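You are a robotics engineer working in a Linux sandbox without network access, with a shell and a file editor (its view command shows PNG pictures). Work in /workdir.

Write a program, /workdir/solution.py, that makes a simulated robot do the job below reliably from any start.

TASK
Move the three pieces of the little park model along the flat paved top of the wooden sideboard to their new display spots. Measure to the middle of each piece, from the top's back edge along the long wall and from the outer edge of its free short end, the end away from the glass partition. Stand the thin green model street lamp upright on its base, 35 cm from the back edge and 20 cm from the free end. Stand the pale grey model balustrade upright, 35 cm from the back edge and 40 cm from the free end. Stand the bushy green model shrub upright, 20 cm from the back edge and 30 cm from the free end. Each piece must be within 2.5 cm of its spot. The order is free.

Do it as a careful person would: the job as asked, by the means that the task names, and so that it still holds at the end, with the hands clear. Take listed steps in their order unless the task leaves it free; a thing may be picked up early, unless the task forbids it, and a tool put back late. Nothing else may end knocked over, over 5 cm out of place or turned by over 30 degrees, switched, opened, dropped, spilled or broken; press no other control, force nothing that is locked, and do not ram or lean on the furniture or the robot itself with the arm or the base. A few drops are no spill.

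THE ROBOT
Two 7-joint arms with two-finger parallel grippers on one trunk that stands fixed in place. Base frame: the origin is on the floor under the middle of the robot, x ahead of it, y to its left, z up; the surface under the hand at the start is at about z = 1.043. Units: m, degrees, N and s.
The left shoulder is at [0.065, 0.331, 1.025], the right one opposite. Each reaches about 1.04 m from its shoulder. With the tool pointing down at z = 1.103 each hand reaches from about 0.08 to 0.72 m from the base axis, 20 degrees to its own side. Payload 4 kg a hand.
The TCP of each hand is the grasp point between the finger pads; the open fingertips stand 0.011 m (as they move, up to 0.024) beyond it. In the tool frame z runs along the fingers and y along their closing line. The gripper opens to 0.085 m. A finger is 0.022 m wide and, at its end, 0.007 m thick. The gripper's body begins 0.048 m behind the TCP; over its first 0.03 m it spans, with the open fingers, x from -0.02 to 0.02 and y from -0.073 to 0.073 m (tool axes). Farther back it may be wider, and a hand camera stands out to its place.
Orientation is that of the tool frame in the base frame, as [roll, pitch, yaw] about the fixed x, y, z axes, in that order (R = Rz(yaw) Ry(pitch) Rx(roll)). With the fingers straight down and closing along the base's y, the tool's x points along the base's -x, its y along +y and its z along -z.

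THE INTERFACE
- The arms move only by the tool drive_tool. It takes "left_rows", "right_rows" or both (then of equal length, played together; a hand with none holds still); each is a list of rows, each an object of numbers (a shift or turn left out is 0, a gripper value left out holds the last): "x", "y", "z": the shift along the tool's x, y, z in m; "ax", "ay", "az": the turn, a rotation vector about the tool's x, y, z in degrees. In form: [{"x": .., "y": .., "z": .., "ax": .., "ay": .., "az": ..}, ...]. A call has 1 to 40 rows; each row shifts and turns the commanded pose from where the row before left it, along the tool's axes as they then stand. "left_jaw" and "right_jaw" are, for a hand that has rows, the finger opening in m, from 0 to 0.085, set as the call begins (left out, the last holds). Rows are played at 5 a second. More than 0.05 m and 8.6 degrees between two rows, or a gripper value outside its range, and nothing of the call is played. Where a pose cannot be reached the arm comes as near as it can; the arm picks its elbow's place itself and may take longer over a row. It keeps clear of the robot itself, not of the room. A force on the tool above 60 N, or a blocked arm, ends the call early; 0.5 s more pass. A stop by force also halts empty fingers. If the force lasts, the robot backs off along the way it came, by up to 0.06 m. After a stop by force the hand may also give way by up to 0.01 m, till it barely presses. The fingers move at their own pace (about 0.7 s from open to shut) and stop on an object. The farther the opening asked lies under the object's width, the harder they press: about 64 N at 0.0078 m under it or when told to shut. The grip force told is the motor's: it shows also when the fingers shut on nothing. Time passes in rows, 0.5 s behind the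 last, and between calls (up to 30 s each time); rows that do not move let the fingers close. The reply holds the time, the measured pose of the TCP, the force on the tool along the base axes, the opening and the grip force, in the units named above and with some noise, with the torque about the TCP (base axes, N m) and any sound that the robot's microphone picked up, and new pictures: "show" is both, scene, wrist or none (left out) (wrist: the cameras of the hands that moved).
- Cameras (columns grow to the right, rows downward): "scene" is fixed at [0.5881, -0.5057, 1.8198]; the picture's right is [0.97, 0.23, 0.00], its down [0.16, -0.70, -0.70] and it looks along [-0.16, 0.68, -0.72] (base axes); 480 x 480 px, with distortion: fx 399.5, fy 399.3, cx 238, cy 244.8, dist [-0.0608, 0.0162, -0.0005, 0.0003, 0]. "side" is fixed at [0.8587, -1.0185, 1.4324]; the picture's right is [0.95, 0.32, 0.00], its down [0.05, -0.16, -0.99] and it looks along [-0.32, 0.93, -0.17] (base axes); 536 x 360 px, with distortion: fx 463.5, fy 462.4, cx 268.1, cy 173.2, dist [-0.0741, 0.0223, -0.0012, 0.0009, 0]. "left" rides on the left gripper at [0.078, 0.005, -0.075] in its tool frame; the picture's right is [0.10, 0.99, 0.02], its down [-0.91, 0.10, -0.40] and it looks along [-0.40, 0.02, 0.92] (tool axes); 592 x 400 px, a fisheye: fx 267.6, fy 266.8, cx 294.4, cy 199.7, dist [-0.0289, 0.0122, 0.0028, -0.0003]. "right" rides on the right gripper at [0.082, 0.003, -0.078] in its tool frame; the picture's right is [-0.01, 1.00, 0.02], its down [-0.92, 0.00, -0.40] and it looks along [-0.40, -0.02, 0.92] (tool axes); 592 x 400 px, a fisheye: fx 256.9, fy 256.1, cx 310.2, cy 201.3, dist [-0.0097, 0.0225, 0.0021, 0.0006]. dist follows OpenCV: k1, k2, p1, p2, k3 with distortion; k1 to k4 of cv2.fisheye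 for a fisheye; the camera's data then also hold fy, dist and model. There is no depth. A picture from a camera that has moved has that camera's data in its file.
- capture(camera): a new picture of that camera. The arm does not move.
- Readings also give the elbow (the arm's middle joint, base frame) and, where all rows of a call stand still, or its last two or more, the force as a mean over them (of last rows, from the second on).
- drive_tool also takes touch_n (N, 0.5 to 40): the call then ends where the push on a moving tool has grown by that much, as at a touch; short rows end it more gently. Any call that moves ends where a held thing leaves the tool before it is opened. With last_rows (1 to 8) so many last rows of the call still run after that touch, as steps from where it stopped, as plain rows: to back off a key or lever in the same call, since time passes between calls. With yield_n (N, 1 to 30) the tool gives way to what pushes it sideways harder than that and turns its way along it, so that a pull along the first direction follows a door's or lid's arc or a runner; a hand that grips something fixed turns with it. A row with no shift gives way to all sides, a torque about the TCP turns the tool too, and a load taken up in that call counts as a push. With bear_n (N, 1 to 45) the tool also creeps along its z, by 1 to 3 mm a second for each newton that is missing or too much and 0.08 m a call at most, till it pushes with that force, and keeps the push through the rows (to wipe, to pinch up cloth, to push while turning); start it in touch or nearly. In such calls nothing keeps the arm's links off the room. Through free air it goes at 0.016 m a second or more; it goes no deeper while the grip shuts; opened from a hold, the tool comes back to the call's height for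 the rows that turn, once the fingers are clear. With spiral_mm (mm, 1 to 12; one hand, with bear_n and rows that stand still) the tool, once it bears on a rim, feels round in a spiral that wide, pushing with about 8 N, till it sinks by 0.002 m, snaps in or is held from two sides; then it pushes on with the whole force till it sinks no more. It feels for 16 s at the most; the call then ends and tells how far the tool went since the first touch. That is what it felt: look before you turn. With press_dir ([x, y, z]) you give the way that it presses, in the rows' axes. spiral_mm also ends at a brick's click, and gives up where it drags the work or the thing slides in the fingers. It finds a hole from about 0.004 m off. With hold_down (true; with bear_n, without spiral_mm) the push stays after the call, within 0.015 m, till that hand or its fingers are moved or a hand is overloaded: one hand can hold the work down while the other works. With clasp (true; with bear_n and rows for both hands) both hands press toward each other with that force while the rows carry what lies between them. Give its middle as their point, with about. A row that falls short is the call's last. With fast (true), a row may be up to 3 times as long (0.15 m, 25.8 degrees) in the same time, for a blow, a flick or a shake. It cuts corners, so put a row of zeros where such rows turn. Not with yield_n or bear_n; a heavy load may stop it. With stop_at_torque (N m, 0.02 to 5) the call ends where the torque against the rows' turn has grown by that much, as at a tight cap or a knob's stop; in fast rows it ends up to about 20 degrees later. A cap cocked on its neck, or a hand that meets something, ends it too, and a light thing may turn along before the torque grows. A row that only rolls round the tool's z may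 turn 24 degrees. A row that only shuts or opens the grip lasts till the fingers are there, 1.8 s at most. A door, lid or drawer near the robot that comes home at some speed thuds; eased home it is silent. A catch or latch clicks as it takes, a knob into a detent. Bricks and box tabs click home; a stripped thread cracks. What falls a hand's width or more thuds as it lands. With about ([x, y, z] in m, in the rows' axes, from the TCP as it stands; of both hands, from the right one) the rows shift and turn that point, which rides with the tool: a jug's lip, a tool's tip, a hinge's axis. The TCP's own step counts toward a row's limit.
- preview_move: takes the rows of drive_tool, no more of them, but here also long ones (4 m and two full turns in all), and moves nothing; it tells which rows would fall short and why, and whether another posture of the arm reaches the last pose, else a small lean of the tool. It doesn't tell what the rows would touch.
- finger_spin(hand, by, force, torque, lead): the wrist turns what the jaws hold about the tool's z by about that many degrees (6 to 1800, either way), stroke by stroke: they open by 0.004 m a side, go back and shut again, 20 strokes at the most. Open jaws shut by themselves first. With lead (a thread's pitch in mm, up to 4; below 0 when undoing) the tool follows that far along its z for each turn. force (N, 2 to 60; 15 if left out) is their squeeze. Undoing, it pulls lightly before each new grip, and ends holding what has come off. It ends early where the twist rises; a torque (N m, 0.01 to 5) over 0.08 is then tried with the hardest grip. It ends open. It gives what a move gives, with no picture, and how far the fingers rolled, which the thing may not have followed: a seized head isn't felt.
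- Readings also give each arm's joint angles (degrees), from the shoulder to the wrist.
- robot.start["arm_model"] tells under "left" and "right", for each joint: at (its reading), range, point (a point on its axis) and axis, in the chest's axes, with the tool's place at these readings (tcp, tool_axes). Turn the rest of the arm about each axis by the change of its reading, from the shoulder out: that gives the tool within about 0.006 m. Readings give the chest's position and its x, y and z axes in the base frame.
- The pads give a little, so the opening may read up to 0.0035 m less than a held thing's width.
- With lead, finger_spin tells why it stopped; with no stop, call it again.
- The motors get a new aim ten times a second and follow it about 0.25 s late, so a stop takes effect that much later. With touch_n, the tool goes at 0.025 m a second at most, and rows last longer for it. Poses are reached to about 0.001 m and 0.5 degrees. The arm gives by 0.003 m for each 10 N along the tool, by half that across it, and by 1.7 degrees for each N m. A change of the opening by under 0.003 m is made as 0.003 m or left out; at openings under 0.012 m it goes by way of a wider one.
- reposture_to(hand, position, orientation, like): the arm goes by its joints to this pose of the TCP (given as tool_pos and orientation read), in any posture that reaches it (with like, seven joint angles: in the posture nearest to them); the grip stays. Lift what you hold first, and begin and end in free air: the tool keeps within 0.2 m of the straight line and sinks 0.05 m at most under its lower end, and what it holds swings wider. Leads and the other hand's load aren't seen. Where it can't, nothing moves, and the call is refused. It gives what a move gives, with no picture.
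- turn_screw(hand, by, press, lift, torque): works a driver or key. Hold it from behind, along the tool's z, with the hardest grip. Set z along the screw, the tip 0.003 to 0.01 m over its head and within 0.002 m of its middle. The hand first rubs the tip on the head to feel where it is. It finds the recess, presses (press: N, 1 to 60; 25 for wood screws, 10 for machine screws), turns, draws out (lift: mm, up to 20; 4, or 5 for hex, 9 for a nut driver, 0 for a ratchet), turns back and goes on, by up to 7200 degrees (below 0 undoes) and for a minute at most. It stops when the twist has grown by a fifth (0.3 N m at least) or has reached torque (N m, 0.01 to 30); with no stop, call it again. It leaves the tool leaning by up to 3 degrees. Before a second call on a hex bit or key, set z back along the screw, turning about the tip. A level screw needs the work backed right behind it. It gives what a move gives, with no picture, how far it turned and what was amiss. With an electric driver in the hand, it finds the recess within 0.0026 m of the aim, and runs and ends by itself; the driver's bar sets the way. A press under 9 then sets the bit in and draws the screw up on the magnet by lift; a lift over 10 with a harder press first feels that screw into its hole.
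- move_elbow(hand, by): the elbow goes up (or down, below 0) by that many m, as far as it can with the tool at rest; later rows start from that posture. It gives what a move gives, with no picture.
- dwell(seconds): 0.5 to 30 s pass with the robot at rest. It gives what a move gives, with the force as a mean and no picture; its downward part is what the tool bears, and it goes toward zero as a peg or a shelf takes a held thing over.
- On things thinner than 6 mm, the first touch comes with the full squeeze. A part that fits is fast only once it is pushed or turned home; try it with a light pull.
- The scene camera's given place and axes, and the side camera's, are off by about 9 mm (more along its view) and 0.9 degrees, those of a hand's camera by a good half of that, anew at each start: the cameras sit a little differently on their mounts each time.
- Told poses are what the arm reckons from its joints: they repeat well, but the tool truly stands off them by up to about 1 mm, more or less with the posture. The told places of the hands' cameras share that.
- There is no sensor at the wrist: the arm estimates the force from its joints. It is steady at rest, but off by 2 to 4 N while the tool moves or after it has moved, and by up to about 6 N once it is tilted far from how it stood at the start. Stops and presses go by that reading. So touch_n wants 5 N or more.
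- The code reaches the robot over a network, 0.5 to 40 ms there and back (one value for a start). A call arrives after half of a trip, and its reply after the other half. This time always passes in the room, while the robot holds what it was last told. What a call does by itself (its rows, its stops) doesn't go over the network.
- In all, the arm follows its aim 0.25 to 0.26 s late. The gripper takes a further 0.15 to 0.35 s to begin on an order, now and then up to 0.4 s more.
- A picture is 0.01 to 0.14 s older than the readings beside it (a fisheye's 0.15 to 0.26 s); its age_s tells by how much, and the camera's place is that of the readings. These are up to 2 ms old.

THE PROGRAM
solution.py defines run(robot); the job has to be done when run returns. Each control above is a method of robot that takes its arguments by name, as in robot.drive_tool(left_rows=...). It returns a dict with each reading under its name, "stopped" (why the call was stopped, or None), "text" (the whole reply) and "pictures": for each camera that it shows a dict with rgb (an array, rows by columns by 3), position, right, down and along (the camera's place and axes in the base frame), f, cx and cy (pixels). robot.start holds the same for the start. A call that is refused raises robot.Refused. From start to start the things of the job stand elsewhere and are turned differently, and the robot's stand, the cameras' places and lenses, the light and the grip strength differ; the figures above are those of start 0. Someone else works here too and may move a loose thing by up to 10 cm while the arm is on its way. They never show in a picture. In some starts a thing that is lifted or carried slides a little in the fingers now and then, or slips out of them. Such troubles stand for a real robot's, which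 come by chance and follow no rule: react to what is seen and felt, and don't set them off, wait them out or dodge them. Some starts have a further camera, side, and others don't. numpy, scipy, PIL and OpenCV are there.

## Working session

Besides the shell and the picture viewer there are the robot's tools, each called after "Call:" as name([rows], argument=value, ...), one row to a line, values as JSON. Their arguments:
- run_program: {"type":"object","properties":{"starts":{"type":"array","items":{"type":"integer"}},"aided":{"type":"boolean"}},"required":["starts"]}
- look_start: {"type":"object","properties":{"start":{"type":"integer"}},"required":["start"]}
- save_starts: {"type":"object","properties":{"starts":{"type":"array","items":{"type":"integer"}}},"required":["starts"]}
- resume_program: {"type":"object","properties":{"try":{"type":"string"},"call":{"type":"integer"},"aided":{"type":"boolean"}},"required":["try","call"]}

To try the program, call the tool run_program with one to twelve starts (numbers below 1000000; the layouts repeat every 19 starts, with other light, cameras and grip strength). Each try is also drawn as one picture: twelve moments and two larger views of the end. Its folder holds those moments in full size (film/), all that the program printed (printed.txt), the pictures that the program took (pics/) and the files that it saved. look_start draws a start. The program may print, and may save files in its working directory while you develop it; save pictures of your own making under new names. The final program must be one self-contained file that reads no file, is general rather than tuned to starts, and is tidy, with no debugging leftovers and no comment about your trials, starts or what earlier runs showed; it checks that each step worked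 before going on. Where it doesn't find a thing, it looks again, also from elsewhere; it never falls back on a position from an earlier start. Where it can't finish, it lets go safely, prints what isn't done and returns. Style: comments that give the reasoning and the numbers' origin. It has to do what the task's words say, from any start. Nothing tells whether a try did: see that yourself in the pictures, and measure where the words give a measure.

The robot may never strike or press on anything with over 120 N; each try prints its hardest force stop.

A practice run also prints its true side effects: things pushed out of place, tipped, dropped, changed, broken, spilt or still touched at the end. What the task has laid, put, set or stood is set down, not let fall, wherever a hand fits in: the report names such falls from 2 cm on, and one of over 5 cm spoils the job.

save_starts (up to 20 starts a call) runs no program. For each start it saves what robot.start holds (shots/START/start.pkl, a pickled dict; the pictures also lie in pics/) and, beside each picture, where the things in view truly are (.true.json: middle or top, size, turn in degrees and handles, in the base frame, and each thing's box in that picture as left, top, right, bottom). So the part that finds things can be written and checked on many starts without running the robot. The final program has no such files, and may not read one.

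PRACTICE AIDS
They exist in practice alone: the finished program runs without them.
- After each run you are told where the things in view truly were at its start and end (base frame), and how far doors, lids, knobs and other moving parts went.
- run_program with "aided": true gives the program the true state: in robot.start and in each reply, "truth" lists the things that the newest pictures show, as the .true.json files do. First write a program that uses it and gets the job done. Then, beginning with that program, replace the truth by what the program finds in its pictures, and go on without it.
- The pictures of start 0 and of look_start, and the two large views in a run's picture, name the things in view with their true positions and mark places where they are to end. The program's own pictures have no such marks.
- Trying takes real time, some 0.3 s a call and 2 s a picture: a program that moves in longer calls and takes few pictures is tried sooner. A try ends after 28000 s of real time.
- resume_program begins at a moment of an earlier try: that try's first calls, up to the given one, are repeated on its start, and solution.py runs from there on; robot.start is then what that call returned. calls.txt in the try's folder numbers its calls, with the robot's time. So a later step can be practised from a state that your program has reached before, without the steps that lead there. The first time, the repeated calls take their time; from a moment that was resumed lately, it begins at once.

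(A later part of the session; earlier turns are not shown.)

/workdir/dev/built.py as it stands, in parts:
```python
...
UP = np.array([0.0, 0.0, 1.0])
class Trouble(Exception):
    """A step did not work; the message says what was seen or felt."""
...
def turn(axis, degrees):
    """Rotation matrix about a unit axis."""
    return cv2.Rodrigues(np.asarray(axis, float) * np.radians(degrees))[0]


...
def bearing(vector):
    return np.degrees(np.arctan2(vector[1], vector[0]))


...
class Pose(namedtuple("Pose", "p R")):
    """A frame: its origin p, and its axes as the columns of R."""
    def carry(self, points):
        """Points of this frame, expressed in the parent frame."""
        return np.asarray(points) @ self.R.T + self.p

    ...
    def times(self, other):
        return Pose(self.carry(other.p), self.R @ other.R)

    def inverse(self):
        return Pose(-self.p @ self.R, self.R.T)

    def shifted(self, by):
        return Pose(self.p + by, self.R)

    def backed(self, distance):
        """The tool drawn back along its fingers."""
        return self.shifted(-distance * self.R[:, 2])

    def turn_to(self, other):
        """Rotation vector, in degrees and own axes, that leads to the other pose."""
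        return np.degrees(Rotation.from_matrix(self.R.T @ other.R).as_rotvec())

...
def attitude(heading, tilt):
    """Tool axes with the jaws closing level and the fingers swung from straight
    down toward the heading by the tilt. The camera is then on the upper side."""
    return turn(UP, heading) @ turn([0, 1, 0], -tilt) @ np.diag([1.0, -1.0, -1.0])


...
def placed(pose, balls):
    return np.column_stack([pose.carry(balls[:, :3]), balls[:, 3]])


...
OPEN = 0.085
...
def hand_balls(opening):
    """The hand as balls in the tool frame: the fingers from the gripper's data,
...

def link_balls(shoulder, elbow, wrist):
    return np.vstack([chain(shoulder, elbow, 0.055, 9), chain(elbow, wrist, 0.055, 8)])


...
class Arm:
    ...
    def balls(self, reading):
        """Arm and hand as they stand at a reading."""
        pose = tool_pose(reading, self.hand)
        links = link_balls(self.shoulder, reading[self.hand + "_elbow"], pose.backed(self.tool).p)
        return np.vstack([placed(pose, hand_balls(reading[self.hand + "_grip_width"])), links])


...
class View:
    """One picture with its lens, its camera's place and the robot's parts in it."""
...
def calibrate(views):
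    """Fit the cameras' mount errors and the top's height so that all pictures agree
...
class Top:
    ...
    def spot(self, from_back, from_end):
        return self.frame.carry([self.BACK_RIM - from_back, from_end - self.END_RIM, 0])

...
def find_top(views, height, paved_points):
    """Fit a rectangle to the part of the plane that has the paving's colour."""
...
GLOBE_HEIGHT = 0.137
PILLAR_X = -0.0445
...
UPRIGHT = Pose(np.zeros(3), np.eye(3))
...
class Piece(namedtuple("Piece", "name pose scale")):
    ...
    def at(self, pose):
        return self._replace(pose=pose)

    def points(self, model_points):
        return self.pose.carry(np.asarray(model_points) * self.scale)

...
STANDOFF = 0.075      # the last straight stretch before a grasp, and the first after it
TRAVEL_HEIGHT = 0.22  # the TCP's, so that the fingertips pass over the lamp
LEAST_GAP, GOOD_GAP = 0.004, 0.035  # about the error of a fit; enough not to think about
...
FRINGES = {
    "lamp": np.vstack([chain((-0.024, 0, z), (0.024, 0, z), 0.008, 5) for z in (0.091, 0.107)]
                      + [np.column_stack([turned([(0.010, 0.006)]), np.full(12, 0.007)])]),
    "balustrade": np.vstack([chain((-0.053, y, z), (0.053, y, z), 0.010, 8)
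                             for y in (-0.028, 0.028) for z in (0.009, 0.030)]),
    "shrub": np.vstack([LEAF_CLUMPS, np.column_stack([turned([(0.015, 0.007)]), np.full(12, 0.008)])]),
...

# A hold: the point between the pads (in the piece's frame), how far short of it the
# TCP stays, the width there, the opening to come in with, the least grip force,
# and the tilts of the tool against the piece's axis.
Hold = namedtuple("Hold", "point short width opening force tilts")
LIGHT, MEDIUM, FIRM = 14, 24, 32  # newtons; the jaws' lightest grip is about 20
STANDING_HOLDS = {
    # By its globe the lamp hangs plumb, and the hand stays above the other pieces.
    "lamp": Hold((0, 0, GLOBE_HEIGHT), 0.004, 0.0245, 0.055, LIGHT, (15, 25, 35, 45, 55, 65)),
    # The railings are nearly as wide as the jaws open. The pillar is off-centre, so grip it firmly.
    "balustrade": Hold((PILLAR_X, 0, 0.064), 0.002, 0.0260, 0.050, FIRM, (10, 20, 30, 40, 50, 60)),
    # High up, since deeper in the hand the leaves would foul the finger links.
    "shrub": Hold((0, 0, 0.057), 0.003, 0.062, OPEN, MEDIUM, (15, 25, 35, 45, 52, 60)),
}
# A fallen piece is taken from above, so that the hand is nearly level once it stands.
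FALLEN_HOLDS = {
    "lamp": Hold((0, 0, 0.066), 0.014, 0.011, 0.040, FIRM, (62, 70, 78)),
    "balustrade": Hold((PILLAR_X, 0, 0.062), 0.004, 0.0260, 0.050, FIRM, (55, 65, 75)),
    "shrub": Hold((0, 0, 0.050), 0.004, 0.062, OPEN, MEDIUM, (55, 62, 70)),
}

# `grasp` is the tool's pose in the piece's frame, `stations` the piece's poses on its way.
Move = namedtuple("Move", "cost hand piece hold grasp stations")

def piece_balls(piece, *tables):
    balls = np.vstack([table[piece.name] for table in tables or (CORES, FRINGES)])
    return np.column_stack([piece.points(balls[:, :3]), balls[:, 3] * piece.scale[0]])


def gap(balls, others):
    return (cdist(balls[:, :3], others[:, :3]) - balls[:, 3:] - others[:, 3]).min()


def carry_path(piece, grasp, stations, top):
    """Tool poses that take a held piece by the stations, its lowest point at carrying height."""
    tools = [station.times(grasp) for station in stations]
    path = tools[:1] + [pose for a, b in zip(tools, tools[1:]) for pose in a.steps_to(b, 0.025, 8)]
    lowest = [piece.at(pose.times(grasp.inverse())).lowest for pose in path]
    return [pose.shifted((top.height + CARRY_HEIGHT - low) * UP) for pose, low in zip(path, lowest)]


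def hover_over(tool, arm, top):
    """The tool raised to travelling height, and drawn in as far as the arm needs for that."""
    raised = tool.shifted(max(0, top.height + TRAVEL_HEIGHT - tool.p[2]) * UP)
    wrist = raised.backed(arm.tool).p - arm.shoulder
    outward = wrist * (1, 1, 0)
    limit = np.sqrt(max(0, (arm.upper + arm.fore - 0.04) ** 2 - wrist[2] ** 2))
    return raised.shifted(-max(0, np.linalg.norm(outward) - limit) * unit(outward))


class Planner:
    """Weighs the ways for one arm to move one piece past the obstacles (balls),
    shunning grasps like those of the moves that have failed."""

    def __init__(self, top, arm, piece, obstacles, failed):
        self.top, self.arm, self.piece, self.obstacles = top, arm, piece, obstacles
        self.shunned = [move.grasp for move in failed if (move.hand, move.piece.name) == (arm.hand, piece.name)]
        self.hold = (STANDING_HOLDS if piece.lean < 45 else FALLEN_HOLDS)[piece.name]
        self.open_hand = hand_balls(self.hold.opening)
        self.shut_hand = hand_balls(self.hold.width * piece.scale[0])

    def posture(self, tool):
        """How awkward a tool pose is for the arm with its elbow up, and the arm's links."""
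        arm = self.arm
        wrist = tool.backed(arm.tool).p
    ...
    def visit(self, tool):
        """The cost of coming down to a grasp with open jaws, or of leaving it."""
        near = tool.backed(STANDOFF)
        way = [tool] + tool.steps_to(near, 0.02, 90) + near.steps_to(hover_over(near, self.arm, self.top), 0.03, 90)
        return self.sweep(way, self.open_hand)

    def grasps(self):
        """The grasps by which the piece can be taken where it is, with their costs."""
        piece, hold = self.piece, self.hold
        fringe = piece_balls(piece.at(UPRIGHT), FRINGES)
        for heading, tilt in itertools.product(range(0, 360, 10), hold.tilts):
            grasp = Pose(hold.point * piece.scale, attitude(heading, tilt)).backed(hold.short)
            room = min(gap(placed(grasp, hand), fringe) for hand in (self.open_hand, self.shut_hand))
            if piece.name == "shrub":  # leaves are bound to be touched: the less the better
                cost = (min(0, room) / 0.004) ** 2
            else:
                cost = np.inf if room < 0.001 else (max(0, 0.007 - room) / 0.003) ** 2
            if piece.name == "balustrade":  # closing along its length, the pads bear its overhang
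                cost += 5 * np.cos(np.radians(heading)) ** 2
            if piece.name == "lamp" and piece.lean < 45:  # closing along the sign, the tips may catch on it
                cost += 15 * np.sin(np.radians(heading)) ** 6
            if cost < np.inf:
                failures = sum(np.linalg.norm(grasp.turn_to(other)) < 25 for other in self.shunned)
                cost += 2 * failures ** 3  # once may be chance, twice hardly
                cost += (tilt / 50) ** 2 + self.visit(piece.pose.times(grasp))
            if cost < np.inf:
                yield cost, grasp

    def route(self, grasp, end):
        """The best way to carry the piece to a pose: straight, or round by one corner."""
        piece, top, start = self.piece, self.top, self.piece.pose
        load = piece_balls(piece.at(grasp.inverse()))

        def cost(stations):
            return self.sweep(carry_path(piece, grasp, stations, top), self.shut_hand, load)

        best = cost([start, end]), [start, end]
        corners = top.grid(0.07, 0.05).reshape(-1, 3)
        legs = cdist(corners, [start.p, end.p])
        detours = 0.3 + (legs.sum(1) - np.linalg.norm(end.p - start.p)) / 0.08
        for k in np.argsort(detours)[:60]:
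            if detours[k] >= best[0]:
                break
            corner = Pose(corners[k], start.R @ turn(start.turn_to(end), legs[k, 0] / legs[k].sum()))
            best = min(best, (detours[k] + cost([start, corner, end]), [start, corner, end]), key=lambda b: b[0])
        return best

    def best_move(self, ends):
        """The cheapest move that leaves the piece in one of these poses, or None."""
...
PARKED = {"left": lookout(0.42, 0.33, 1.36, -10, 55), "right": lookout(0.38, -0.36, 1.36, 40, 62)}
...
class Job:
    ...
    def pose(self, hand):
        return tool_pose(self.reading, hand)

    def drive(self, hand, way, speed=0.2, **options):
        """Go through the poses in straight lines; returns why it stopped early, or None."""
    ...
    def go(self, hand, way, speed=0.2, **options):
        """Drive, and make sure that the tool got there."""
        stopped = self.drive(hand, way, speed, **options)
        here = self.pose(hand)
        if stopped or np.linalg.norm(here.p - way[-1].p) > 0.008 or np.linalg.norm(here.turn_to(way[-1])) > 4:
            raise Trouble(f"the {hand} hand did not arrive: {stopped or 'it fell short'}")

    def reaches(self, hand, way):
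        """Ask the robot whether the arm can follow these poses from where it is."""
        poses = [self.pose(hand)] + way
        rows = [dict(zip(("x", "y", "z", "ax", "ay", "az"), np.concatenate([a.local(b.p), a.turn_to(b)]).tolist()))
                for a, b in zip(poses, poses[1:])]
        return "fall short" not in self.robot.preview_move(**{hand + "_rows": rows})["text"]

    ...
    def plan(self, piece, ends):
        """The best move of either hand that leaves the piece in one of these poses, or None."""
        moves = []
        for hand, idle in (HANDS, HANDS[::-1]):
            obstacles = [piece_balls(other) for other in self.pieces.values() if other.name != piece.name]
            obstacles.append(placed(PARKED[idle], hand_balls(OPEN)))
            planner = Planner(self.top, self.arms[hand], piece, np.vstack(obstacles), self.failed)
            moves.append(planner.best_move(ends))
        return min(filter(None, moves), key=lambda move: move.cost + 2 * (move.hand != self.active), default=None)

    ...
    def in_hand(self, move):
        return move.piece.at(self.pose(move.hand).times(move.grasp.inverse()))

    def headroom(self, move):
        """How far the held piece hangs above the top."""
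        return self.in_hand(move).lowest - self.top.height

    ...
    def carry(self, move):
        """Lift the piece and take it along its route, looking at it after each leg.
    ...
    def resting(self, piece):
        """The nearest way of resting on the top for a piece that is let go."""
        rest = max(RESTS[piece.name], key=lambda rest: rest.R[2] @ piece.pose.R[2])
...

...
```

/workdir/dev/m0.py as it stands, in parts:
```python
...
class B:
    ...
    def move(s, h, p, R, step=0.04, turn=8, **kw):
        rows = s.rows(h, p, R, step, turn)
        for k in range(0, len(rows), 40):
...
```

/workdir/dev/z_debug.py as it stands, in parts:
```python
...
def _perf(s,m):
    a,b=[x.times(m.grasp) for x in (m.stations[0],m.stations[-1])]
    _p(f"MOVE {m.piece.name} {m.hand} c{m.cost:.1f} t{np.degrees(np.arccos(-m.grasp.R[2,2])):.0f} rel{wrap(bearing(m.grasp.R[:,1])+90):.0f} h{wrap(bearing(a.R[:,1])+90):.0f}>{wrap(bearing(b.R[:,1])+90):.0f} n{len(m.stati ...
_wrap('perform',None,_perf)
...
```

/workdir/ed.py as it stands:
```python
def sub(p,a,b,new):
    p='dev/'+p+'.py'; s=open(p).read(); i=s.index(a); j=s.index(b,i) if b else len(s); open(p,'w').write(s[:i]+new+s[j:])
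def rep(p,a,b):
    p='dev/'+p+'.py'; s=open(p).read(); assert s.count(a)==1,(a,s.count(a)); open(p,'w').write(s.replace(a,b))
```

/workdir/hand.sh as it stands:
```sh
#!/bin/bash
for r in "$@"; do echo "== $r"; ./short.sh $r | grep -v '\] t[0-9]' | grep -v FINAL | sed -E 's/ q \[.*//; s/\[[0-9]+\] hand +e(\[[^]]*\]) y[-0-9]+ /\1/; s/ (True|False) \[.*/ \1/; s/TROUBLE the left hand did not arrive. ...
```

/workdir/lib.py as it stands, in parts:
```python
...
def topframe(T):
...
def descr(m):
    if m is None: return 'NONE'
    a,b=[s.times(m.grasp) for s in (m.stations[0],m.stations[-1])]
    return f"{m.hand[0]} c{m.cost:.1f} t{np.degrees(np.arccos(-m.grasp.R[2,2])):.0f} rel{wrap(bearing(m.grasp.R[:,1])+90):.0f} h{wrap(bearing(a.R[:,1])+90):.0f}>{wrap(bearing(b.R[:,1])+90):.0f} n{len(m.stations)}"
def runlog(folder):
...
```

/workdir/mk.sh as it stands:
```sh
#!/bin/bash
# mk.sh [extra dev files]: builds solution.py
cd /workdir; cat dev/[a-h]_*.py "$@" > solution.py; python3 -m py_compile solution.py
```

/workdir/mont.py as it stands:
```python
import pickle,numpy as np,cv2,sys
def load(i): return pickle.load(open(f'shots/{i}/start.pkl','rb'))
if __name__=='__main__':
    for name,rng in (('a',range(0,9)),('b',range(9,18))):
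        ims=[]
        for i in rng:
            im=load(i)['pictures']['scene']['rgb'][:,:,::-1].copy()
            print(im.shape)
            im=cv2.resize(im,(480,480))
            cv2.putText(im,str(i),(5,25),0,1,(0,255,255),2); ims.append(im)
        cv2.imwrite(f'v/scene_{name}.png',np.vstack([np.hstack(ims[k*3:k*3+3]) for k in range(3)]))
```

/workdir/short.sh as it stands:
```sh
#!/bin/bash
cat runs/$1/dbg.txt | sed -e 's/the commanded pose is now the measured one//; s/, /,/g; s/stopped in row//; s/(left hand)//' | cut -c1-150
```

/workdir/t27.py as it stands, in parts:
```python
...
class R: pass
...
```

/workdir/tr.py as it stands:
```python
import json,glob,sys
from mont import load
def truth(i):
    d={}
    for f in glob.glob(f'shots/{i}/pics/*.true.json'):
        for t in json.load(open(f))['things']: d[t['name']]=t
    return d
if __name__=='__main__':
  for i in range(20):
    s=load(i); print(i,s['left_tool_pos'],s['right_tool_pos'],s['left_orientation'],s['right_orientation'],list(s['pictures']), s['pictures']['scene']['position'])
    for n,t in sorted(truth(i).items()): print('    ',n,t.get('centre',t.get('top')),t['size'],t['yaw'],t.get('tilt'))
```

```bash
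cd /workdir && python3 - <<'E'
from ed import *
sub('e_plan','# A fallen piece is taken','# `grasp` is','''# Standing a fallen piece up takes a quarter turn of the hand. To find one that the
# wrist can make, the camera may also end on the lower side (tilts below 0).
FALLEN_HOLDS = {
    "lamp": STANDING_HOLDS["lamp"]._replace(
        short=0.011, opening=0.045, force=MEDIUM, tilts=(-80, -70, -60, -50, 50, 60, 70, 80, 90, 100)),
    "balustrade": STANDING_HOLDS["balustrade"]._replace(tilts=(-60, -50, -40, 40, 50, 60, 70, 78)),
    "shrub": STANDING_HOLDS["shrub"]._replace(point=(0, 0, 0.050), tilts=(-55, -45, -35, 35, 45, 55, 65, 72)),
}

''')
rep('e_plan','''            grasp = Pose(hold.point * piece.scale, attitude(heading, tilt)).backed(hold.short)
''','''            grasp = Pose(hold.point * piece.scale, attitude(heading, tilt)).backed(hold.short)
            # On a fallen piece the fingertips must stay just above the paving, and the piece on the pads.
            rise = max(0, self.top.height + 0.002 - underside(piece.pose.times(grasp), self.shut_hand))
            if rise > 0.006:
                continue
            grasp = grasp.shifted(rise * UP @ piece.pose.R)
''')
rep('e_plan','''                cost += (tilt / 50) ** 2 + self.visit''','''                cost += (tilt / 50) ** 2 + (rise / 0.003) ** 2 + self.visit''')
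rep('e_plan','''def carry_path(''','''def underside(pose, balls):
    return (pose.carry(balls[:, :3])[:, 2] - balls[:, 3]).min()


def carry_path(''')
rep('e_plan','''TRAVEL_HEIGHT = 0.22  # the TCP's, so that the fingertips pass over the lamp''','''TRAVEL_HEIGHT = 0.20  # of the empty hand's underside: 5 cm over the lamp''')
rep('e_plan','top.height + TRAVEL_HEIGHT - tool.p[2]) * UP','top.height + TRAVEL_HEIGHT - underside(tool, OPEN_HAND)) * UP')
rep('a_geom','''def link_balls(''','''OPEN_HAND = hand_balls(OPEN)


def link_balls(''')
rep('f_job','placed(PARKED[idle], hand_balls(OPEN))','placed(PARKED[idle], OPEN_HAND)')
E
sed -i 's/rel{wrap(bearing(m.grasp.R\[:,1\])+90):.0f} h/{"dn" if m.grasp.R[2,0]<0 else ""} rel{wrap(bearing(m.grasp.R[:,1])+90):.0f} h/' lib.py dev/z_debug.py
OMP_NUM_THREADS=1 timeout 550 python3 t27.py lamp 0 30
```

```text
0 at[0.48 0.24] dir105 wall0.32 home l c6.3 t60  rel90 h105>-30 n2 0s
1 at[ 0.5  -0.09] dir142 wall0.35 home l c7.1 t70 dn rel-90 h-38>-165 n2 0s
2 at[0.48 0.34] dir23 wall0.32 home l c6.8 t100  rel90 h23>0 n2 0s
3 at[0.56 0.5 ] dir-6 wall0.02 halt NONE 1s
4 at[0.52 0.01] dir81 wall0.30 home l c8.5 t50 dn rel-90 h-99>75 n2 0s
5 at[ 0.5 -0.1] dir-84 wall0.31 home l c9.7 t100  rel100 h-85>-20 n2 0s
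6 at[0.54 0.16] dir-137 wall0.33 home l c7.0 t60  rel90 h-137>-60 n2 1s
7 at[ 0.67 -0.1 ] dir9 wall0.21 halt NONE 0s
8 at[ 0.54 -0.15] dir-155 wall0.35 home r c5.9 t60 dn rel-90 h25>-90 n2 0s
9 at[ 0.64 -0.21] dir-53 wall0.26 home r c10.5 t100  rel100 h-53>-20 n2 0s
10 at[0.62 0.27] dir28 wall0.23 home l c8.7 t100  rel80 h28>-10 n2 0s
11 at[0.5  0.12] dir-53 wall0.38 home l c8.1 t100  rel100 h-54>-65 n2 0s
12 at[ 0.59 -0.07] dir158 wall0.35 home l c8.5 t60 dn rel-90 h-22>-165 n3 0s
13 at[ 0.66 -0.18] dir22 wall0.22 halt NONE 1s
14 at[0.68 0.03] dir-17 wall0.22 halt NONE 0s
15 at[ 0.46 -0.09] dir-146 wall0.38 home r c5.9 t80 dn rel-90 h34>135 n2 0s
16 at[0.48 0.06] dir124 wall0.39 home l c7.1 t80 dn rel-90 h-56>-165 n2 0s
17 at[0.82 0.52] dir-69 wall0.06 halt NONE 1s
18 at[ 0.59 -0.23] dir-67 wall0.28 home r c11.4 t100  rel100 h-67>-20 n2 0s
19 at[ 0.44 -0.09] dir-171 wall0.35 home l c6.3 t50  rel90 h-171>-45 n2 0s
20 at[0.48 0.21] dir134 wall0.35 home l c7.3 t70 dn rel-90 h-46>75 n2 0s
21 at[0.58 0.04] dir-14 wall0.25 home l c9.7 t100  rel80 h-14>-10 n2 0s
22 at[0.55 0.11] dir86 wall0.36 home l c11.0 t90  rel80 h86>-40 n2 1s
23 at[0.46 0.06] dir136 wall0.33 home l c6.6 t70 dn rel-90 h-44>75 n2 0s
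24 at[0.53 0.16] dir-63 wall0.27 home l c9.1 t100  rel100 h-63>-20 n2 0s
25 at[0.54 0.6 ] dir168 wall0.00 halt NONE 1s
26 at[0.59 0.57] dir114 wall0.01 halt NONE 1s
27 at[0.57 0.11] dir134 wall0.33 home l c7.6 t80 dn rel-90 h-46>-165 n2 0s
28 at[ 0.67 -0.18] dir6 wall0.21 halt NONE 1s
29 at[0.56 0.15] dir-83 wall0.32 home l c10.0 t100  rel100 h-83>-5 n2 1s
```

```bash
cd /workdir && python3 - <<'E'
from ed import *
sub('e_plan','# A hold:','# `grasp` is','''# A hold: the point between the pads (in the piece's frame), how far short of it the
# TCP stays, the width there, the opening to come in with, the least grip force,
# and the tool's tilts to choose from.
Hold = namedtuple("Hold", "point short width opening force tilts")
LIGHT, MEDIUM, FIRM = 14, 24, 32  # newtons; the jaws' lightest grip is about 20
# By its globe the lamp hangs plumb, and the hand stays above the other pieces.
GLOBE = Hold((0, 0, GLOBE_HEIGHT), 0.004, 0.0245, 0.055, LIGHT, (15, 25, 35, 45, 55, 65))
# The railings are nearly as wide as the jaws open. The pillar is off-centre, so grip it firmly.
PILLAR = Hold((PILLAR_X, 0, 0.064), 0.002, 0.026, 0.050, FIRM, (10, 20, 30, 40, 50, 60))
# High up on the shrub, since deeper in the hand its leaves would foul the finger links.
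CROWN = Hold((0, 0, 0.057), 0.003, 0.062, OPEN, MEDIUM, (15, 25, 35, 45, 52, 60))
STANDING_HOLDS = {"lamp": [GLOBE], "balustrade": [PILLAR], "shrub": [CROWN]}
# Standing a fallen piece up takes a quarter turn of the hand, which may begin tilted either way.
EITHER_WAY = range(-40, 51, 10)
FALLEN_HOLDS = {
    "lamp": [GLOBE._replace(short=0.011, opening=0.045, force=MEDIUM, tilts=EITHER_WAY),
             Hold((0, 0, 0.060), 0.011, 0.011, 0.040, MEDIUM, EITHER_WAY)],  # the pole, below the sign
    "balustrade": [PILLAR._replace(tilts=EITHER_WAY)],
    "shrub": [CROWN._replace(point=(0, 0, 0.048), short=0.012, tilts=EITHER_WAY)],
}

''')
rep('e_plan','''    """Weighs the ways for one arm to move one piece past the obstacles (balls),
    shunning grasps like those of the moves that have failed."""

    def __init__(self, top, arm, piece, obstacles, failed):
        self.top, self.arm, self.piece, self.obstacles = top, arm, piece, obstacles
''','''    """Weighs the ways for one arm to move a piece by one hold past the obstacles
    (balls), shunning grasps like those of the moves that have failed."""

    def __init__(self, top, arm, piece, hold, obstacles, failed):
        self.top, self.arm, self.piece, self.hold, self.obstacles = top, arm, piece, hold, obstacles
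''')
rep('e_plan','''(move.hand, move.piece.name) == (arm.hand, piece.name)]
        self.hold = (STANDING_HOLDS if piece.lean < 45 else FALLEN_HOLDS)[piece.name]
        self.open_hand = hand_balls(self.hold.opening)
        self.shut_hand = hand_balls(self.hold.width * piece.scale[0])
''','''(move.hand, move.hold) == (arm.hand, hold)]
        self.open_hand = hand_balls(hold.opening)
        self.shut_hand = hand_balls(hold.width * piece.scale[0])
''')
sub('e_plan','    def grasps(','    def route(','''    def fit(self, grasp):
        """The cost of how the hand lies on the piece itself."""
        piece = self.piece
        fringe = piece_balls(piece.at(UPRIGHT), FRINGES)
        room = min(gap(placed(grasp, hand), fringe) for hand in (self.open_hand, self.shut_hand))
        cost = (np.degrees(np.arccos(np.clip(-grasp.R[2, 2], -1, 1))) / 50) ** 2  # best from above
        if piece.name == "shrub":  # leaves are bound to be touched: the less the better
            return cost + (min(0, room) / 0.004) ** 2
        lengthwise = grasp.R[0, 1] ** 2
        # Closing along the balustrade, the pads bear its overhang; along the lamp's sign, they may catch on it.
        cost += 5 * (1 - lengthwise) if piece.name == "balustrade" else 15 * lengthwise ** 3 * (piece.lean < 45)
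        return np.inf if room < 0.001 else cost + (max(0, 0.007 - room) / 0.003) ** 2

    def grasps(self):
        """The grasps by which the piece can be taken where it is, with their costs."""
        piece, hold = self.piece, self.hold
        for heading, tilt in itertools.product(range(0, 360, 10), hold.tilts):
            axes = attitude(bearing(piece.pose.R[:, 0]) + heading, tilt)
            tool = Pose(piece.points(hold.point), axes).backed(hold.short)
            # On a fallen piece the fingertips must stay just above the paving, yet the piece on the pads.
            rise = max(0, self.top.height + 0.002 - underside(tool, self.shut_hand))
            tool = tool.shifted(rise * UP)
            grasp = piece.pose.inverse().times(tool)
            cost = self.fit(grasp) + (rise / 0.003) ** 2 if rise < 0.006 else np.inf
            if cost < np.inf:
                failures = sum(np.linalg.norm(grasp.turn_to(other)) < 25 for other in self.shunned)
                cost += self.visit(tool) + 2 * failures ** 3  # once may be chance, twice hardly
            if cost < np.inf:
                yield cost, grasp

''')
rep('f_job','''            planner = Planner(self.top, self.arms[hand], piece, np.vstack(obstacles), self.failed)
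            moves.append(planner.best_move(ends))
''','''            for hold in (STANDING_HOLDS if piece.lean < 45 else FALLEN_HOLDS)[piece.name]:
                planner = Planner(self.top, self.arms[hand], piece, hold, np.vstack(obstacles), self.failed)
                moves.append(planner.best_move(ends))
''')
E
sed -i 's/return f"{m.hand\[0\]} c/return f"{m.hand[0]} z{m.hold.point[2]} c/' lib.py
sed -i 's/{m.hand} c{m.cost/{m.hand} z{m.hold.point[2]} c{m.cost/' dev/z_debug.py
OMP_NUM_THREADS=1 timeout 550 python3 t27.py lamp 0 30
```

```text
0 at[0.48 0.24] dir105 wall0.32 home l z0.06 c5.9 t51  rel90 h105>-60 n2 1s
1 at[ 0.5  -0.09] dir142 wall0.35 home l z0.06 c6.2 t51 dn rel-90 h-38>75 n2 1s
2 at[0.48 0.34] dir23 wall0.32 home l z0.137 c7.0 t101  rel90 h23>0 n2 1s
3 at[0.56 0.5 ] dir-6 wall0.02 halt l z0.06 c17.0 t128  rel90 h14>-76 n3 lean91 12s
4 at[0.52 0.01] dir81 wall0.30 home l z0.06 c6.4 t51  rel90 h81>-60 n2 1s
5 at[ 0.5 -0.1] dir-84 wall0.31 home r z0.06 c6.2 t51  rel90 h-84>15 n2 1s
6 at[0.54 0.16] dir-137 wall0.33 home l z0.06 c5.9 t52  rel90 h-127>-45 n2 3s
7 at[ 0.67 -0.1 ] dir9 wall0.21 halt l z0.06 c10.9 t131  rel90 h9>-81 n2 lean91 11s
8 at[ 0.54 -0.15] dir-155 wall0.35 home l z0.137 c7.4 t52  rel90 h-165>-45 n2 1s
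9 at[ 0.64 -0.21] dir-53 wall0.26 halt r z0.137 c12.9 t110  rel90 h-33>-30 n2 lean0 3s
10 at[0.62 0.27] dir28 wall0.23 halt l z0.06 c6.8 t111  rel90 h28>-2 n2 lean91 4s
11 at[0.5  0.12] dir-53 wall0.38 home l z0.137 c6.5 t101  rel90 h-53>-15 n2 1s
12 at[ 0.59 -0.07] dir158 wall0.35 home l z0.06 c7.6 t51 dn rel-90 h-22>-165 n2 1s
13 at[ 0.66 -0.18] dir22 wall0.22 halt r z0.06 c6.7 t111  rel90 h12>42 n2 lean91 7s
14 at[0.68 0.03] dir-17 wall0.22 halt l z0.06 c8.1 t111  rel90 h-7>-67 n2 lean91 8s
15 at[ 0.46 -0.09] dir-146 wall0.38 home r z0.137 c5.9 t71 dn rel-90 h34>135 n2 1s
16 at[0.48 0.06] dir124 wall0.39 home l z0.06 c6.9 t51 dn rel-90 h-56>75 n2 1s
17 at[0.82 0.52] dir-69 wall0.06 halt NONE 3s
18 at[ 0.59 -0.23] dir-67 wall0.28 halt l z0.06 c7.8 t121  rel90 h-67>-37 n2 lean91 5s
19 at[ 0.44 -0.09] dir-171 wall0.35 home l z0.137 c6.4 t51  rel90 h-171>-45 n2 1s
20 at[0.48 0.21] dir134 wall0.35 home l z0.06 c6.8 t51 dn rel-90 h-46>75 n2 1s
21 at[0.58 0.04] dir-14 wall0.25 home l z0.137 c9.0 t101  rel90 h-14>0 n2 1s
22 at[0.55 0.11] dir86 wall0.36 home l z0.06 c12.7 t51 dn rel-90 h-94>-180 n2 1s
23 at[0.46 0.06] dir136 wall0.33 home l z0.06 c6.0 t51 dn rel-90 h-44>75 n2 1s
24 at[0.53 0.16] dir-63 wall0.27 home l z0.137 c9.3 t101  rel90 h-53>15 n2 2s
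25 at[0.54 0.6 ] dir168 wall0.00 halt NONE 4s
26 at[0.59 0.57] dir114 wall0.01 halt NONE 4s
27 at[0.57 0.11] dir134 wall0.33 home l z0.06 c7.2 t51 dn rel-90 h-46>-165 n2 1s
28 at[ 0.67 -0.18] dir6 wall0.21 halt r z0.137 c12.9 t110  rel90 h-14>60 n2 lean0 3s
29 at[0.56 0.15] dir-83 wall0.32 home r z0.06 c8.4 t51 dn rel-90 h97>150 n2 1s
```

```bash
cd /workdir && cat > dev/y_topple.py <<'E'

# ---- development harness: topple one piece once
_VICTIM='lamp'
_carry=Job.carry; _done=[]
def _topple(self,move):
    if _done or move.piece.name!=_VICTIM: return _carry(self,move)
    rng=np.random.default_rng(int(self.robot.start['pictures']['scene']['rgb'].sum()))
    path=carry_path(move.piece,move.grasp,move.stations,self.top)
    try:
        self.go(move.hand,path[:max(1,int(len(path)*rng.uniform(.3,1 if _VICTIM=='lamp' else .6)))],.1)
        here=self.pose(move.hand)
        for _ in range(20):
            a=rng.uniform(0,360); t=Pose(here.p,turn(turn(UP,a)[:,1],{'lamp':20,'shrub':50}[_VICTIM])@here.R)
            if self.reaches(move.hand,[t]) and underside(t,OPEN_HAND)>self.top.height+.02: break
        self.drive(move.hand,[t],.1); self.drive(move.hand,[self.pose(move.hand).shifted(-(self.headroom(move)-.003)*UP)],.05)
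        _done.append(1)
        raise Trouble(f'harness toppled toward {a:.0f}')
    finally:
        self.pieces[move.piece.name]=self.resting(self.in_hand(move))
Job.carry=_topple
E
./mk.sh dev/y_topple.py dev/z_debug.py
```

```text
(no output)
```

Call:
run_program(starts=[20,21,22,26,27,30], aided=true)

```text
start 20: the program ran to its end; ended at 209 s after 192 calls; force stops 0; side effects: none; picture: runs/011_start20/film.png
truly, at the start (base frame, m): model street lamp middle [0.52, 0.267, 1.117], turned -64.0 degrees; sideboard top top [0.657, -0.054, 1.044], turned -88.0 degrees; model balustrade middle [0.606, 0.536, 1.087], turned -59.0 degrees; model shrub middle [0.844, 0.499, 1.08], turned -123.0 degrees
truly, at the end (base frame, m): model street lamp middle [0.561, -0.136, 1.117], turned -18.0 degrees; sideboard top top [0.657, -0.054, 1.044], turned -88.0 degrees; model balustrade middle [0.554, 0.065, 1.087], turned -150.0 degrees; model shrub middle [0.708, -0.032, 1.08], turned -164.0 degrees
Planning anew: harness toppled toward 344
Done: the lamp stands 34.8 cm from the back edge and 20.0 cm from the free end.
Done: the balustrade stands 34.9 cm from the back edge and 39.9 cm from the free end.
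Done: the shrub stands 19.8 cm from the back edge and 30.0 cm from the free end.

start 21: the program ran to its end; ended at 190 s after 183 calls; force stops 0; side effects: none; picture: runs/011_start21/film.png
truly, at the start (base frame, m): model street lamp middle [0.361, 0.434, 1.116], turned -58.0 degrees; sideboard top top [0.65, 0.043, 1.045], turned -85.0 degrees; model balustrade middle [0.587, 0.587, 1.093], turned -48.0 degrees; model shrub middle [0.751, 0.384, 1.083], turned 79.0 degrees
truly, at the end (base frame, m): model street lamp middle [0.559, -0.043, 1.116], turned 59.0 degrees; sideboard top top [0.65, 0.043, 1.045], turned -85.0 degrees; model balustrade middle [0.54, 0.155, 1.093], turned -104.0 degrees; model shrub middle [0.698, 0.069, 1.083], turned 45.0 degrees
Planning anew: harness toppled toward 259
Done: the lamp stands 35.0 cm from the back edge and 20.0 cm from the free end.
Done: the balustrade stands 34.9 cm from the back edge and 40.0 cm from the free end.
Done: the shrub stands 20.1 cm from the back edge and 29.8 cm from the free end.

start 22: the program ran to its end; ended at 261 s after 248 calls; force stops 0; side effects: none; picture: runs/011_start22/film.png
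truly, at the start (base frame, m): model street lamp middle [0.489, 0.503, 1.106], turned -63.0 degrees; sideboard top top [0.68, -0.138, 1.034], turned -96.0 degrees; model balustrade middle [0.532, 0.278, 1.079], turned -55.0 degrees; model shrub middle [0.908, 0.361, 1.069], turned 146.0 degrees
truly, at the end (base frame, m): model street lamp middle [0.569, -0.203, 1.106], turned 28.0 degrees; sideboard top top [0.68, -0.138, 1.034], turned -96.0 degrees; model balustrade middle [0.591, -0.005, 1.079], turned -90.0 degrees; model shrub middle [0.73, -0.118, 1.069], turned 135.0 degrees
Planning anew: harness toppled toward 269
Planning anew: the right hand did not arrive: stopped in row 14 (right hand): the force on the tool changed by as much as was asked; the commanded pose now lies on the row's line, as far along as the tool got
Planning anew: the lamp has slid in the fingers
Planning anew: the balustrade is not where it was
Done: the lamp stands 35.1 cm from the back edge and 20.0 cm from the free end.
Done: the balustrade stands 34.9 cm from the back edge and 39.8 cm from the free end.
Done: the shrub stands 19.9 cm from the back edge and 30.2 cm from the free end.

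start 26: the program ran to its end; ended at 206 s after 178 calls; force stops 0; side effects: none; picture: runs/011_start26/film.png
truly, at the start (base frame, m): model street lamp middle [0.615, 0.499, 1.119], turned -68.0 degrees; sideboard top top [0.694, -0.031, 1.044], turned -91.0 degrees; model balustrade middle [0.712, 0.395, 1.089], turned -68.0 degrees; model shrub middle [0.574, 0.354, 1.082], turned 153.0 degrees
truly, at the end (base frame, m): model street lamp middle [0.592, -0.105, 1.119], turned -110.0 degrees; sideboard top top [0.694, -0.031, 1.044], turned -91.0 degrees; model balustrade middle [0.598, 0.096, 1.089], turned -105.0 degrees; model shrub middle [0.746, -0.01, 1.082], turned -135.0 degrees
Planning anew: harness toppled toward 26
Done: the lamp stands 35.0 cm from the back edge and 20.1 cm from the free end.
Done: the balustrade stands 34.8 cm from the back edge and 40.1 cm from the free end.
Done: the shrub stands 19.9 cm from the back edge and 30.1 cm from the free end.

start 27: the program ran to its end; ended at 214 s after 210 calls; force stops 0; side effects: none; picture: runs/011_start27/film.png
truly, at the start (base frame, m): model street lamp middle [0.641, 0.473, 1.112], turned -49.0 degrees; sideboard top top [0.707, -0.035, 1.036], turned -87.0 degrees; model balustrade middle [0.522, 0.528, 1.08], turned -33.0 degrees; model shrub middle [0.747, 0.448, 1.071], turned 153.0 degrees
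truly, at the end (base frame, m): model street lamp middle [0.608, -0.119, 1.112], turned 32.0 degrees; sideboard top top [0.707, -0.035, 1.036], turned -87.0 degrees; model balustrade middle [0.599, 0.084, 1.08], turned -105.0 degrees; model shrub middle [0.754, -0.012, 1.071], turned 151.0 degrees
Planning anew: harness toppled toward 220
Planning anew: the balustrade has slid in the fingers
Done: the lamp stands 35.2 cm from the back edge and 19.7 cm from the free end.
Done: the balustrade stands 35.0 cm from the back edge and 40.1 cm from the free end.
Done: the shrub stands 20.1 cm from the back edge and 29.8 cm from the free end.

start 30: the program ran to its end; ended at 246 s after 240 calls; force stops 0; side effects: none; picture: runs/011_start30/film.png
truly, at the start (base frame, m): model street lamp middle [0.437, 0.233, 1.115], turned -82.0 degrees; sideboard top top [0.663, -0.088, 1.04], turned -93.0 degrees; model balustrade middle [0.603, 0.366, 1.087], turned -46.0 degrees; model shrub middle [0.443, 0.541, 1.076], turned 21.0 degrees
truly, at the end (base frame, m): model street lamp middle [0.558, -0.16, 1.115], turned 43.0 degrees; sideboard top top [0.663, -0.088, 1.04], turned -93.0 degrees; model balustrade middle [0.571, 0.038, 1.087], turned -105.0 degrees; model shrub middle [0.715, -0.07, 1.076], turned -29.0 degrees
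Planning anew: the shrub is not where it was
Planning anew: harness toppled toward 176
Planning anew: the shrub has slid in the fingers
Done: the lamp stands 34.9 cm from the back edge and 20.1 cm from the free end.
Done: the balustrade stands 34.7 cm from the back edge and 40.0 cm from the free end.
Done: the shrub stands 19.7 cm from the back edge and 30.0 cm from the free end.
```

```bash
cd /workdir && for s in 20 21 22 26 27 30; do ./hand.sh 011_start$s | grep -E '==|MOVE lamp' | grep -v harness; grep -ho 'lamp e[^|]*l[89][0-9]/[^|]*' runs/011_start$s/dbg.txt | sed 's/lamp //; s/, /,/g' | tr '\n' ' '; echo; grep -h UNFOLD runs/011_start$s/dbg.txt; done
```

```text
== 011_start20
MOVE lamp right z0.137 c11.0 t100 rel90 h2>60 n2 grip w232 f33 [3,1,6]l84/92 low13 w232 f33 [35] hand UNSEEN e[-1,-1,7] y17 l50/58 low16 w232 f34 [0,2,7]l22/20 low25 w232 f33 [3,-6,0]l6/1 low15 w232 f33 lowered 1.3 True 
e[-2,-3,3] y1 l91/92 q0.63 e[0,-3,3] y1 l91/92 q0.57 e[0,-3,3] y0 l91/92 q0.50 e[0,-2,3] y1 l91/92 q0.19 
== 011_start21
MOVE lamp right z0.06 c6.8 t51 dn rel-90 h72>150 n2 grip w125 f52 [-2,-7,-3]l91/92 low15 w125 f53 [-2,-2,1]l56/58 low17 w125 f52 [-2,-2,-2]l19/20 low13 w125 f53 [-3,-2,-1]l2/1 low12 w125 f53 lowered -1.0 True 
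e[-3,-2,0] y180 l91/92 q0.84 e[-2,-4,0] y180 l91/92 q0.72 e[-2,-4,0] y179 l91/92 q0.69 e[-1,-2,0] y180 l91/92 q0.48 
== 011_start22
MOVE lamp right z0.06 c6.4 t51 dn rel-90 h55>-105 n2 STOP 14 (right hand): the force on the tool changed by as much as was asked; the commanded pose now lies on the row's line,as far along as the tool TROUBLE the right hand did not arrive: 14 (right hand): the force on the tool changed by as much as was asked; the commanded pose now lies on the r 
MOVE lamp right z0.137 c6.6 t71 dn rel-90 h55>-105 n2 grip w252 f72 [0,-7,-11]l91/92 low8 w252 f57 [-3,0,-5]l75/76 low13 w252 f57 [-3,2,-3]l47/49 low8 w252 f57 [-3,0,-8]l15/16 low1 w252 f57 lowered -0.9 True TROUBLE the lamp has slid in the fingers 
MOVE lamp right z0.137 c0.1 t15 rel-10 h9>20 n2 UNFOLD right grip w244 f52 [-4,-1,-8]l0/1 low16 w244 f52 [-2,-2,-7]l0/1 low18 w244 f51 lowered -0.7 True 
e[-5,0,-5] y1 l91/92 q0.66 e[-4,-4,-5] y1 l91/92 q0.64 e[-5,-4,-5] y0 l91/92 q0.65 e[-5,-4,-5] y1 l91/92 q0.63 e[-6,-6,-5] y1 l91/92 q0.62 e[-7,-7,-5] y1 l91/92 q0.67 e[-6,-7,-5] y1 l91/92 q0.56 
  UNFOLD right
== 011_start26
MOVE lamp left z0.137 c6.1 t101 rel90 h-0>-15 n2 grip w248 f51 [0,-3,-4]l91/92 low16 w248 f50 [0,-4,-1]l52/53 low20 w248 f50 [-2,-2,-1]l13/14 low20 w248 f50 [-3,0,-4]l2/0 low16 w248 f51 lowered -0.7 True 
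e[-2,-3,-3] y-0 l91/92 q0.57  e[-2,-3,-3] y0 l91/92 q0.63 e[-3,-1,-3] y0 l91/92 q0.63 e[-2,-2,-3] y0 l91/92 q0.36 
== 011_start27
MOVE lamp left z0.06 c5.8 t51 rel90 h-119>-60 n2 grip w123 f47 [-1,-1,4]l91/92 low21 w123 f47 [35] hand UNSEEN e[-1,1,4] y-171 l55/57 low22 w123 f47 [4,0,-6]l18/19 low11 w123 f46 [3,0,-6]l1/1 low13 w123 f48 lowered -6.6 False 
e[-1,-2,0] y179 l91/92 q0.68 e[-1,0,0] y179 l91/92 q0.69 e[0,0,0] y179 l91/92 q0.67 e[0,0,0] y179 l91/92 q0.62 
== 011_start30
MOVE lamp left z0.137 c3.0 t35 rel30 h-57>-45 n2 TROUBLE the shrub is not where it was 
MOVE lamp right z0.06 c6.2 t51 dn rel-90 h11>135 n2 grip w12 f29 [-2,-2,-1]l91/95 low7 w112 f28 [-1,0,-6]l72/71 low8 w112 f28 [-2,-2,-2]l38/38 low11 w112 f29 [-1,-1,-2]l4/4 low11 w112 f28 lowered 0.7 True 
e[-2,-3,3] y-178 l91/96 q0.65 e[-3,-1,3] y-180 l91/96 q0.65 e[-3,-1,3] y-179 l91/96 q0.65 e[-3,-1,3] y-179 l91/96 q0.44 
```

View /workdir/runs/011_start22/film.png

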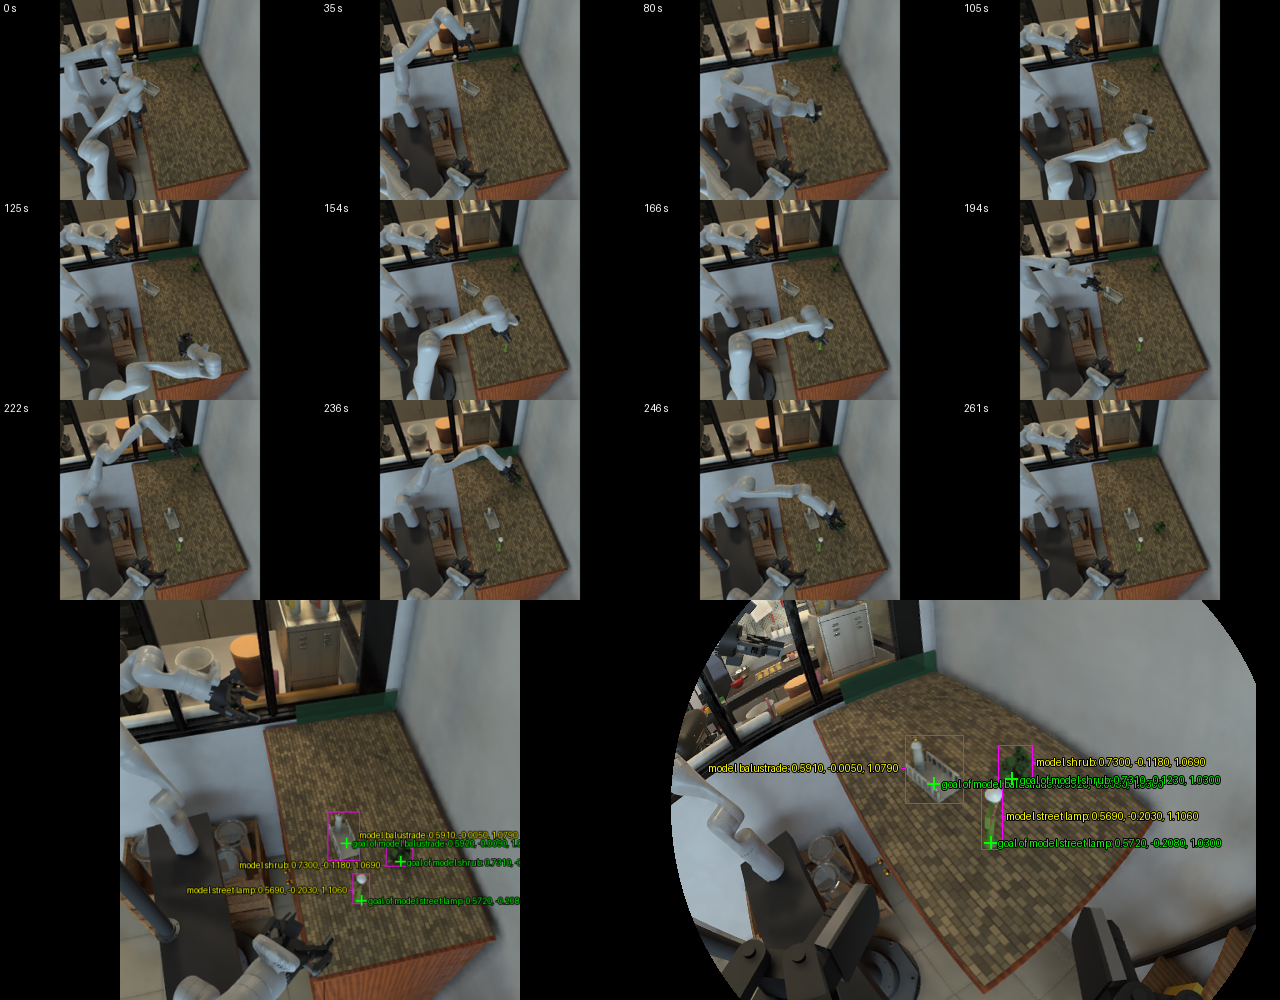

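```bash
cd /workdir && cat > t28.py <<'E'
from lib import *
import sys
from multiprocessing import Pool
cv2.setNumThreads(1)
def one(run):
    D=pickle.load(open(f'runs/{run}/log.pkl','rb'))
    V=[View(c,p,b) for c,p,b,_ in D['log'][:8]]; T=D['log'][7][3]
    m,h,pts=calibrate(V); top=find_top(V,h,pts); F=topframe(T)
    e=[np.round((top.spot(a,b)-F.carry([.25-a,b-.28,0]))*1e3,1).tolist() for a,b in [(.35,.2),(.2,.85)]]
    return f"{run} {e} d{top.depth:.4f} l{top.length:.4f} n{len(pts)} "+' '.join(f"{c[0]}{np.round(m[c][:3]*1e3).astype(int).tolist()}" for c in m).replace(', ',',')
with Pool(2) as P: print('\n'.join(P.map(one,sys.argv[1:])))
E
OMP_NUM_THREADS=1 python3 t28.py $(ls runs | grep -E '008_|010_|011_')
```

```text
008_start1 [[1.2, -0.1, -1.4], [2.2, -0.3, -1.4]] d0.5214 l0.9408 n2512 l[-1,-4,-1] r[-5,2,-5] s[7,1,-2]
008_start18 [[2.4, 1.2, -1.7], [4.3, 0.7, -1.7]] d0.5226 l0.9421 n2559 l[-5,2,13] r[-4,-2,-6] s[5,4,-8]
010_start23 [[0.2, 0.3, -1.4], [2.4, -0.0, -1.4]] d0.5183 l0.9385 n1991 l[-1,3,-9] r[-1,0,5] s[3,3,8]
010_start24 [[-3.2, 2.7, 0.9], [3.5, 1.1, 0.9]] d0.5186 l0.9376 n1912 l[-2,8,6] r[4,0,8] s[-2,10,14]
010_start25 [[-2.6, 1.2, -3.4], [1.5, 0.3, -3.4]] d0.5178 l0.9361 n2485 l[0,4,1] r[1,3,5] s[-2,-1,16]
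010_start28 [[0.7, -1.9, -0.0], [0.9, -1.9, -0.0]] d0.5204 l0.9387 n2446 l[4,-1,6] r[5,-1,14] s[4,8,-16]
010_start31 [[1.1, 1.6, 0.8], [1.3, 1.6, 0.8]] d0.5229 l0.9420 n2623 l[-5,1,2] r[0,0,-9] s[-5,2,-13]
010_start33 [[-0.2, -2.5, -0.4], [-1.4, -2.2, -0.4]] d0.5195 l0.9390 n2074 l[4,4,-3] r[3,0,3] s[0,3,16]
010_start34 [[2.3, -2.9, -0.1], [2.1, -2.9, -0.1]] d0.5233 l0.9436 n2449 l[3,6,-5] r[-1,-2,1] s[0,4,-13]
010_start48 [[-0.8, -1.2, -3.5], [-4.7, -0.4, -3.5]] d0.5191 l0.9391 n2148 l[3,-5,10] r[-4,5,10] s[-7,6,7]
011_start20 [[0.4, 1.0, 0.3], [2.2, 0.6, 0.3]] d0.5202 l0.9375 n2198 l[3,7,11] r[-1,2,6] s[1,-9,-2]
011_start21 [[-1.1, 0.1, -0.6], [-3.4, 0.4, -0.6]] d0.5211 l0.9371 n2012 l[1,3,-1] r[-3,4,-6] s[-5,11,-2]
011_start22 [[-5.5, 3.9, -5.7], [-11.7, 6.0, -5.7]] d0.5152 l0.9315 n2726 l[2,10,4] r[-3,5,21] s[-2,4,6]
011_start26 [[-2.5, 2.9, -1.9], [-0.0, 2.3, -1.9]] d0.5188 l0.9356 n2467 l[-2,7,-5] r[-2,1,6] s[1,4,7]
011_start27 [[-0.8, 0.6, 0.9], [-3.2, 1.0, 0.9]] d0.5185 l0.9381 n2118 l[-3,1,-5] r[3,-7,5] s[-6,5,9]
011_start30 [[-1.2, 1.8, -3.0], [-0.7, 1.7, -3.0]] d0.5188 l0.9397 n2573 l[6,10,10] r[1,1,10] s[0,13,-6]
```

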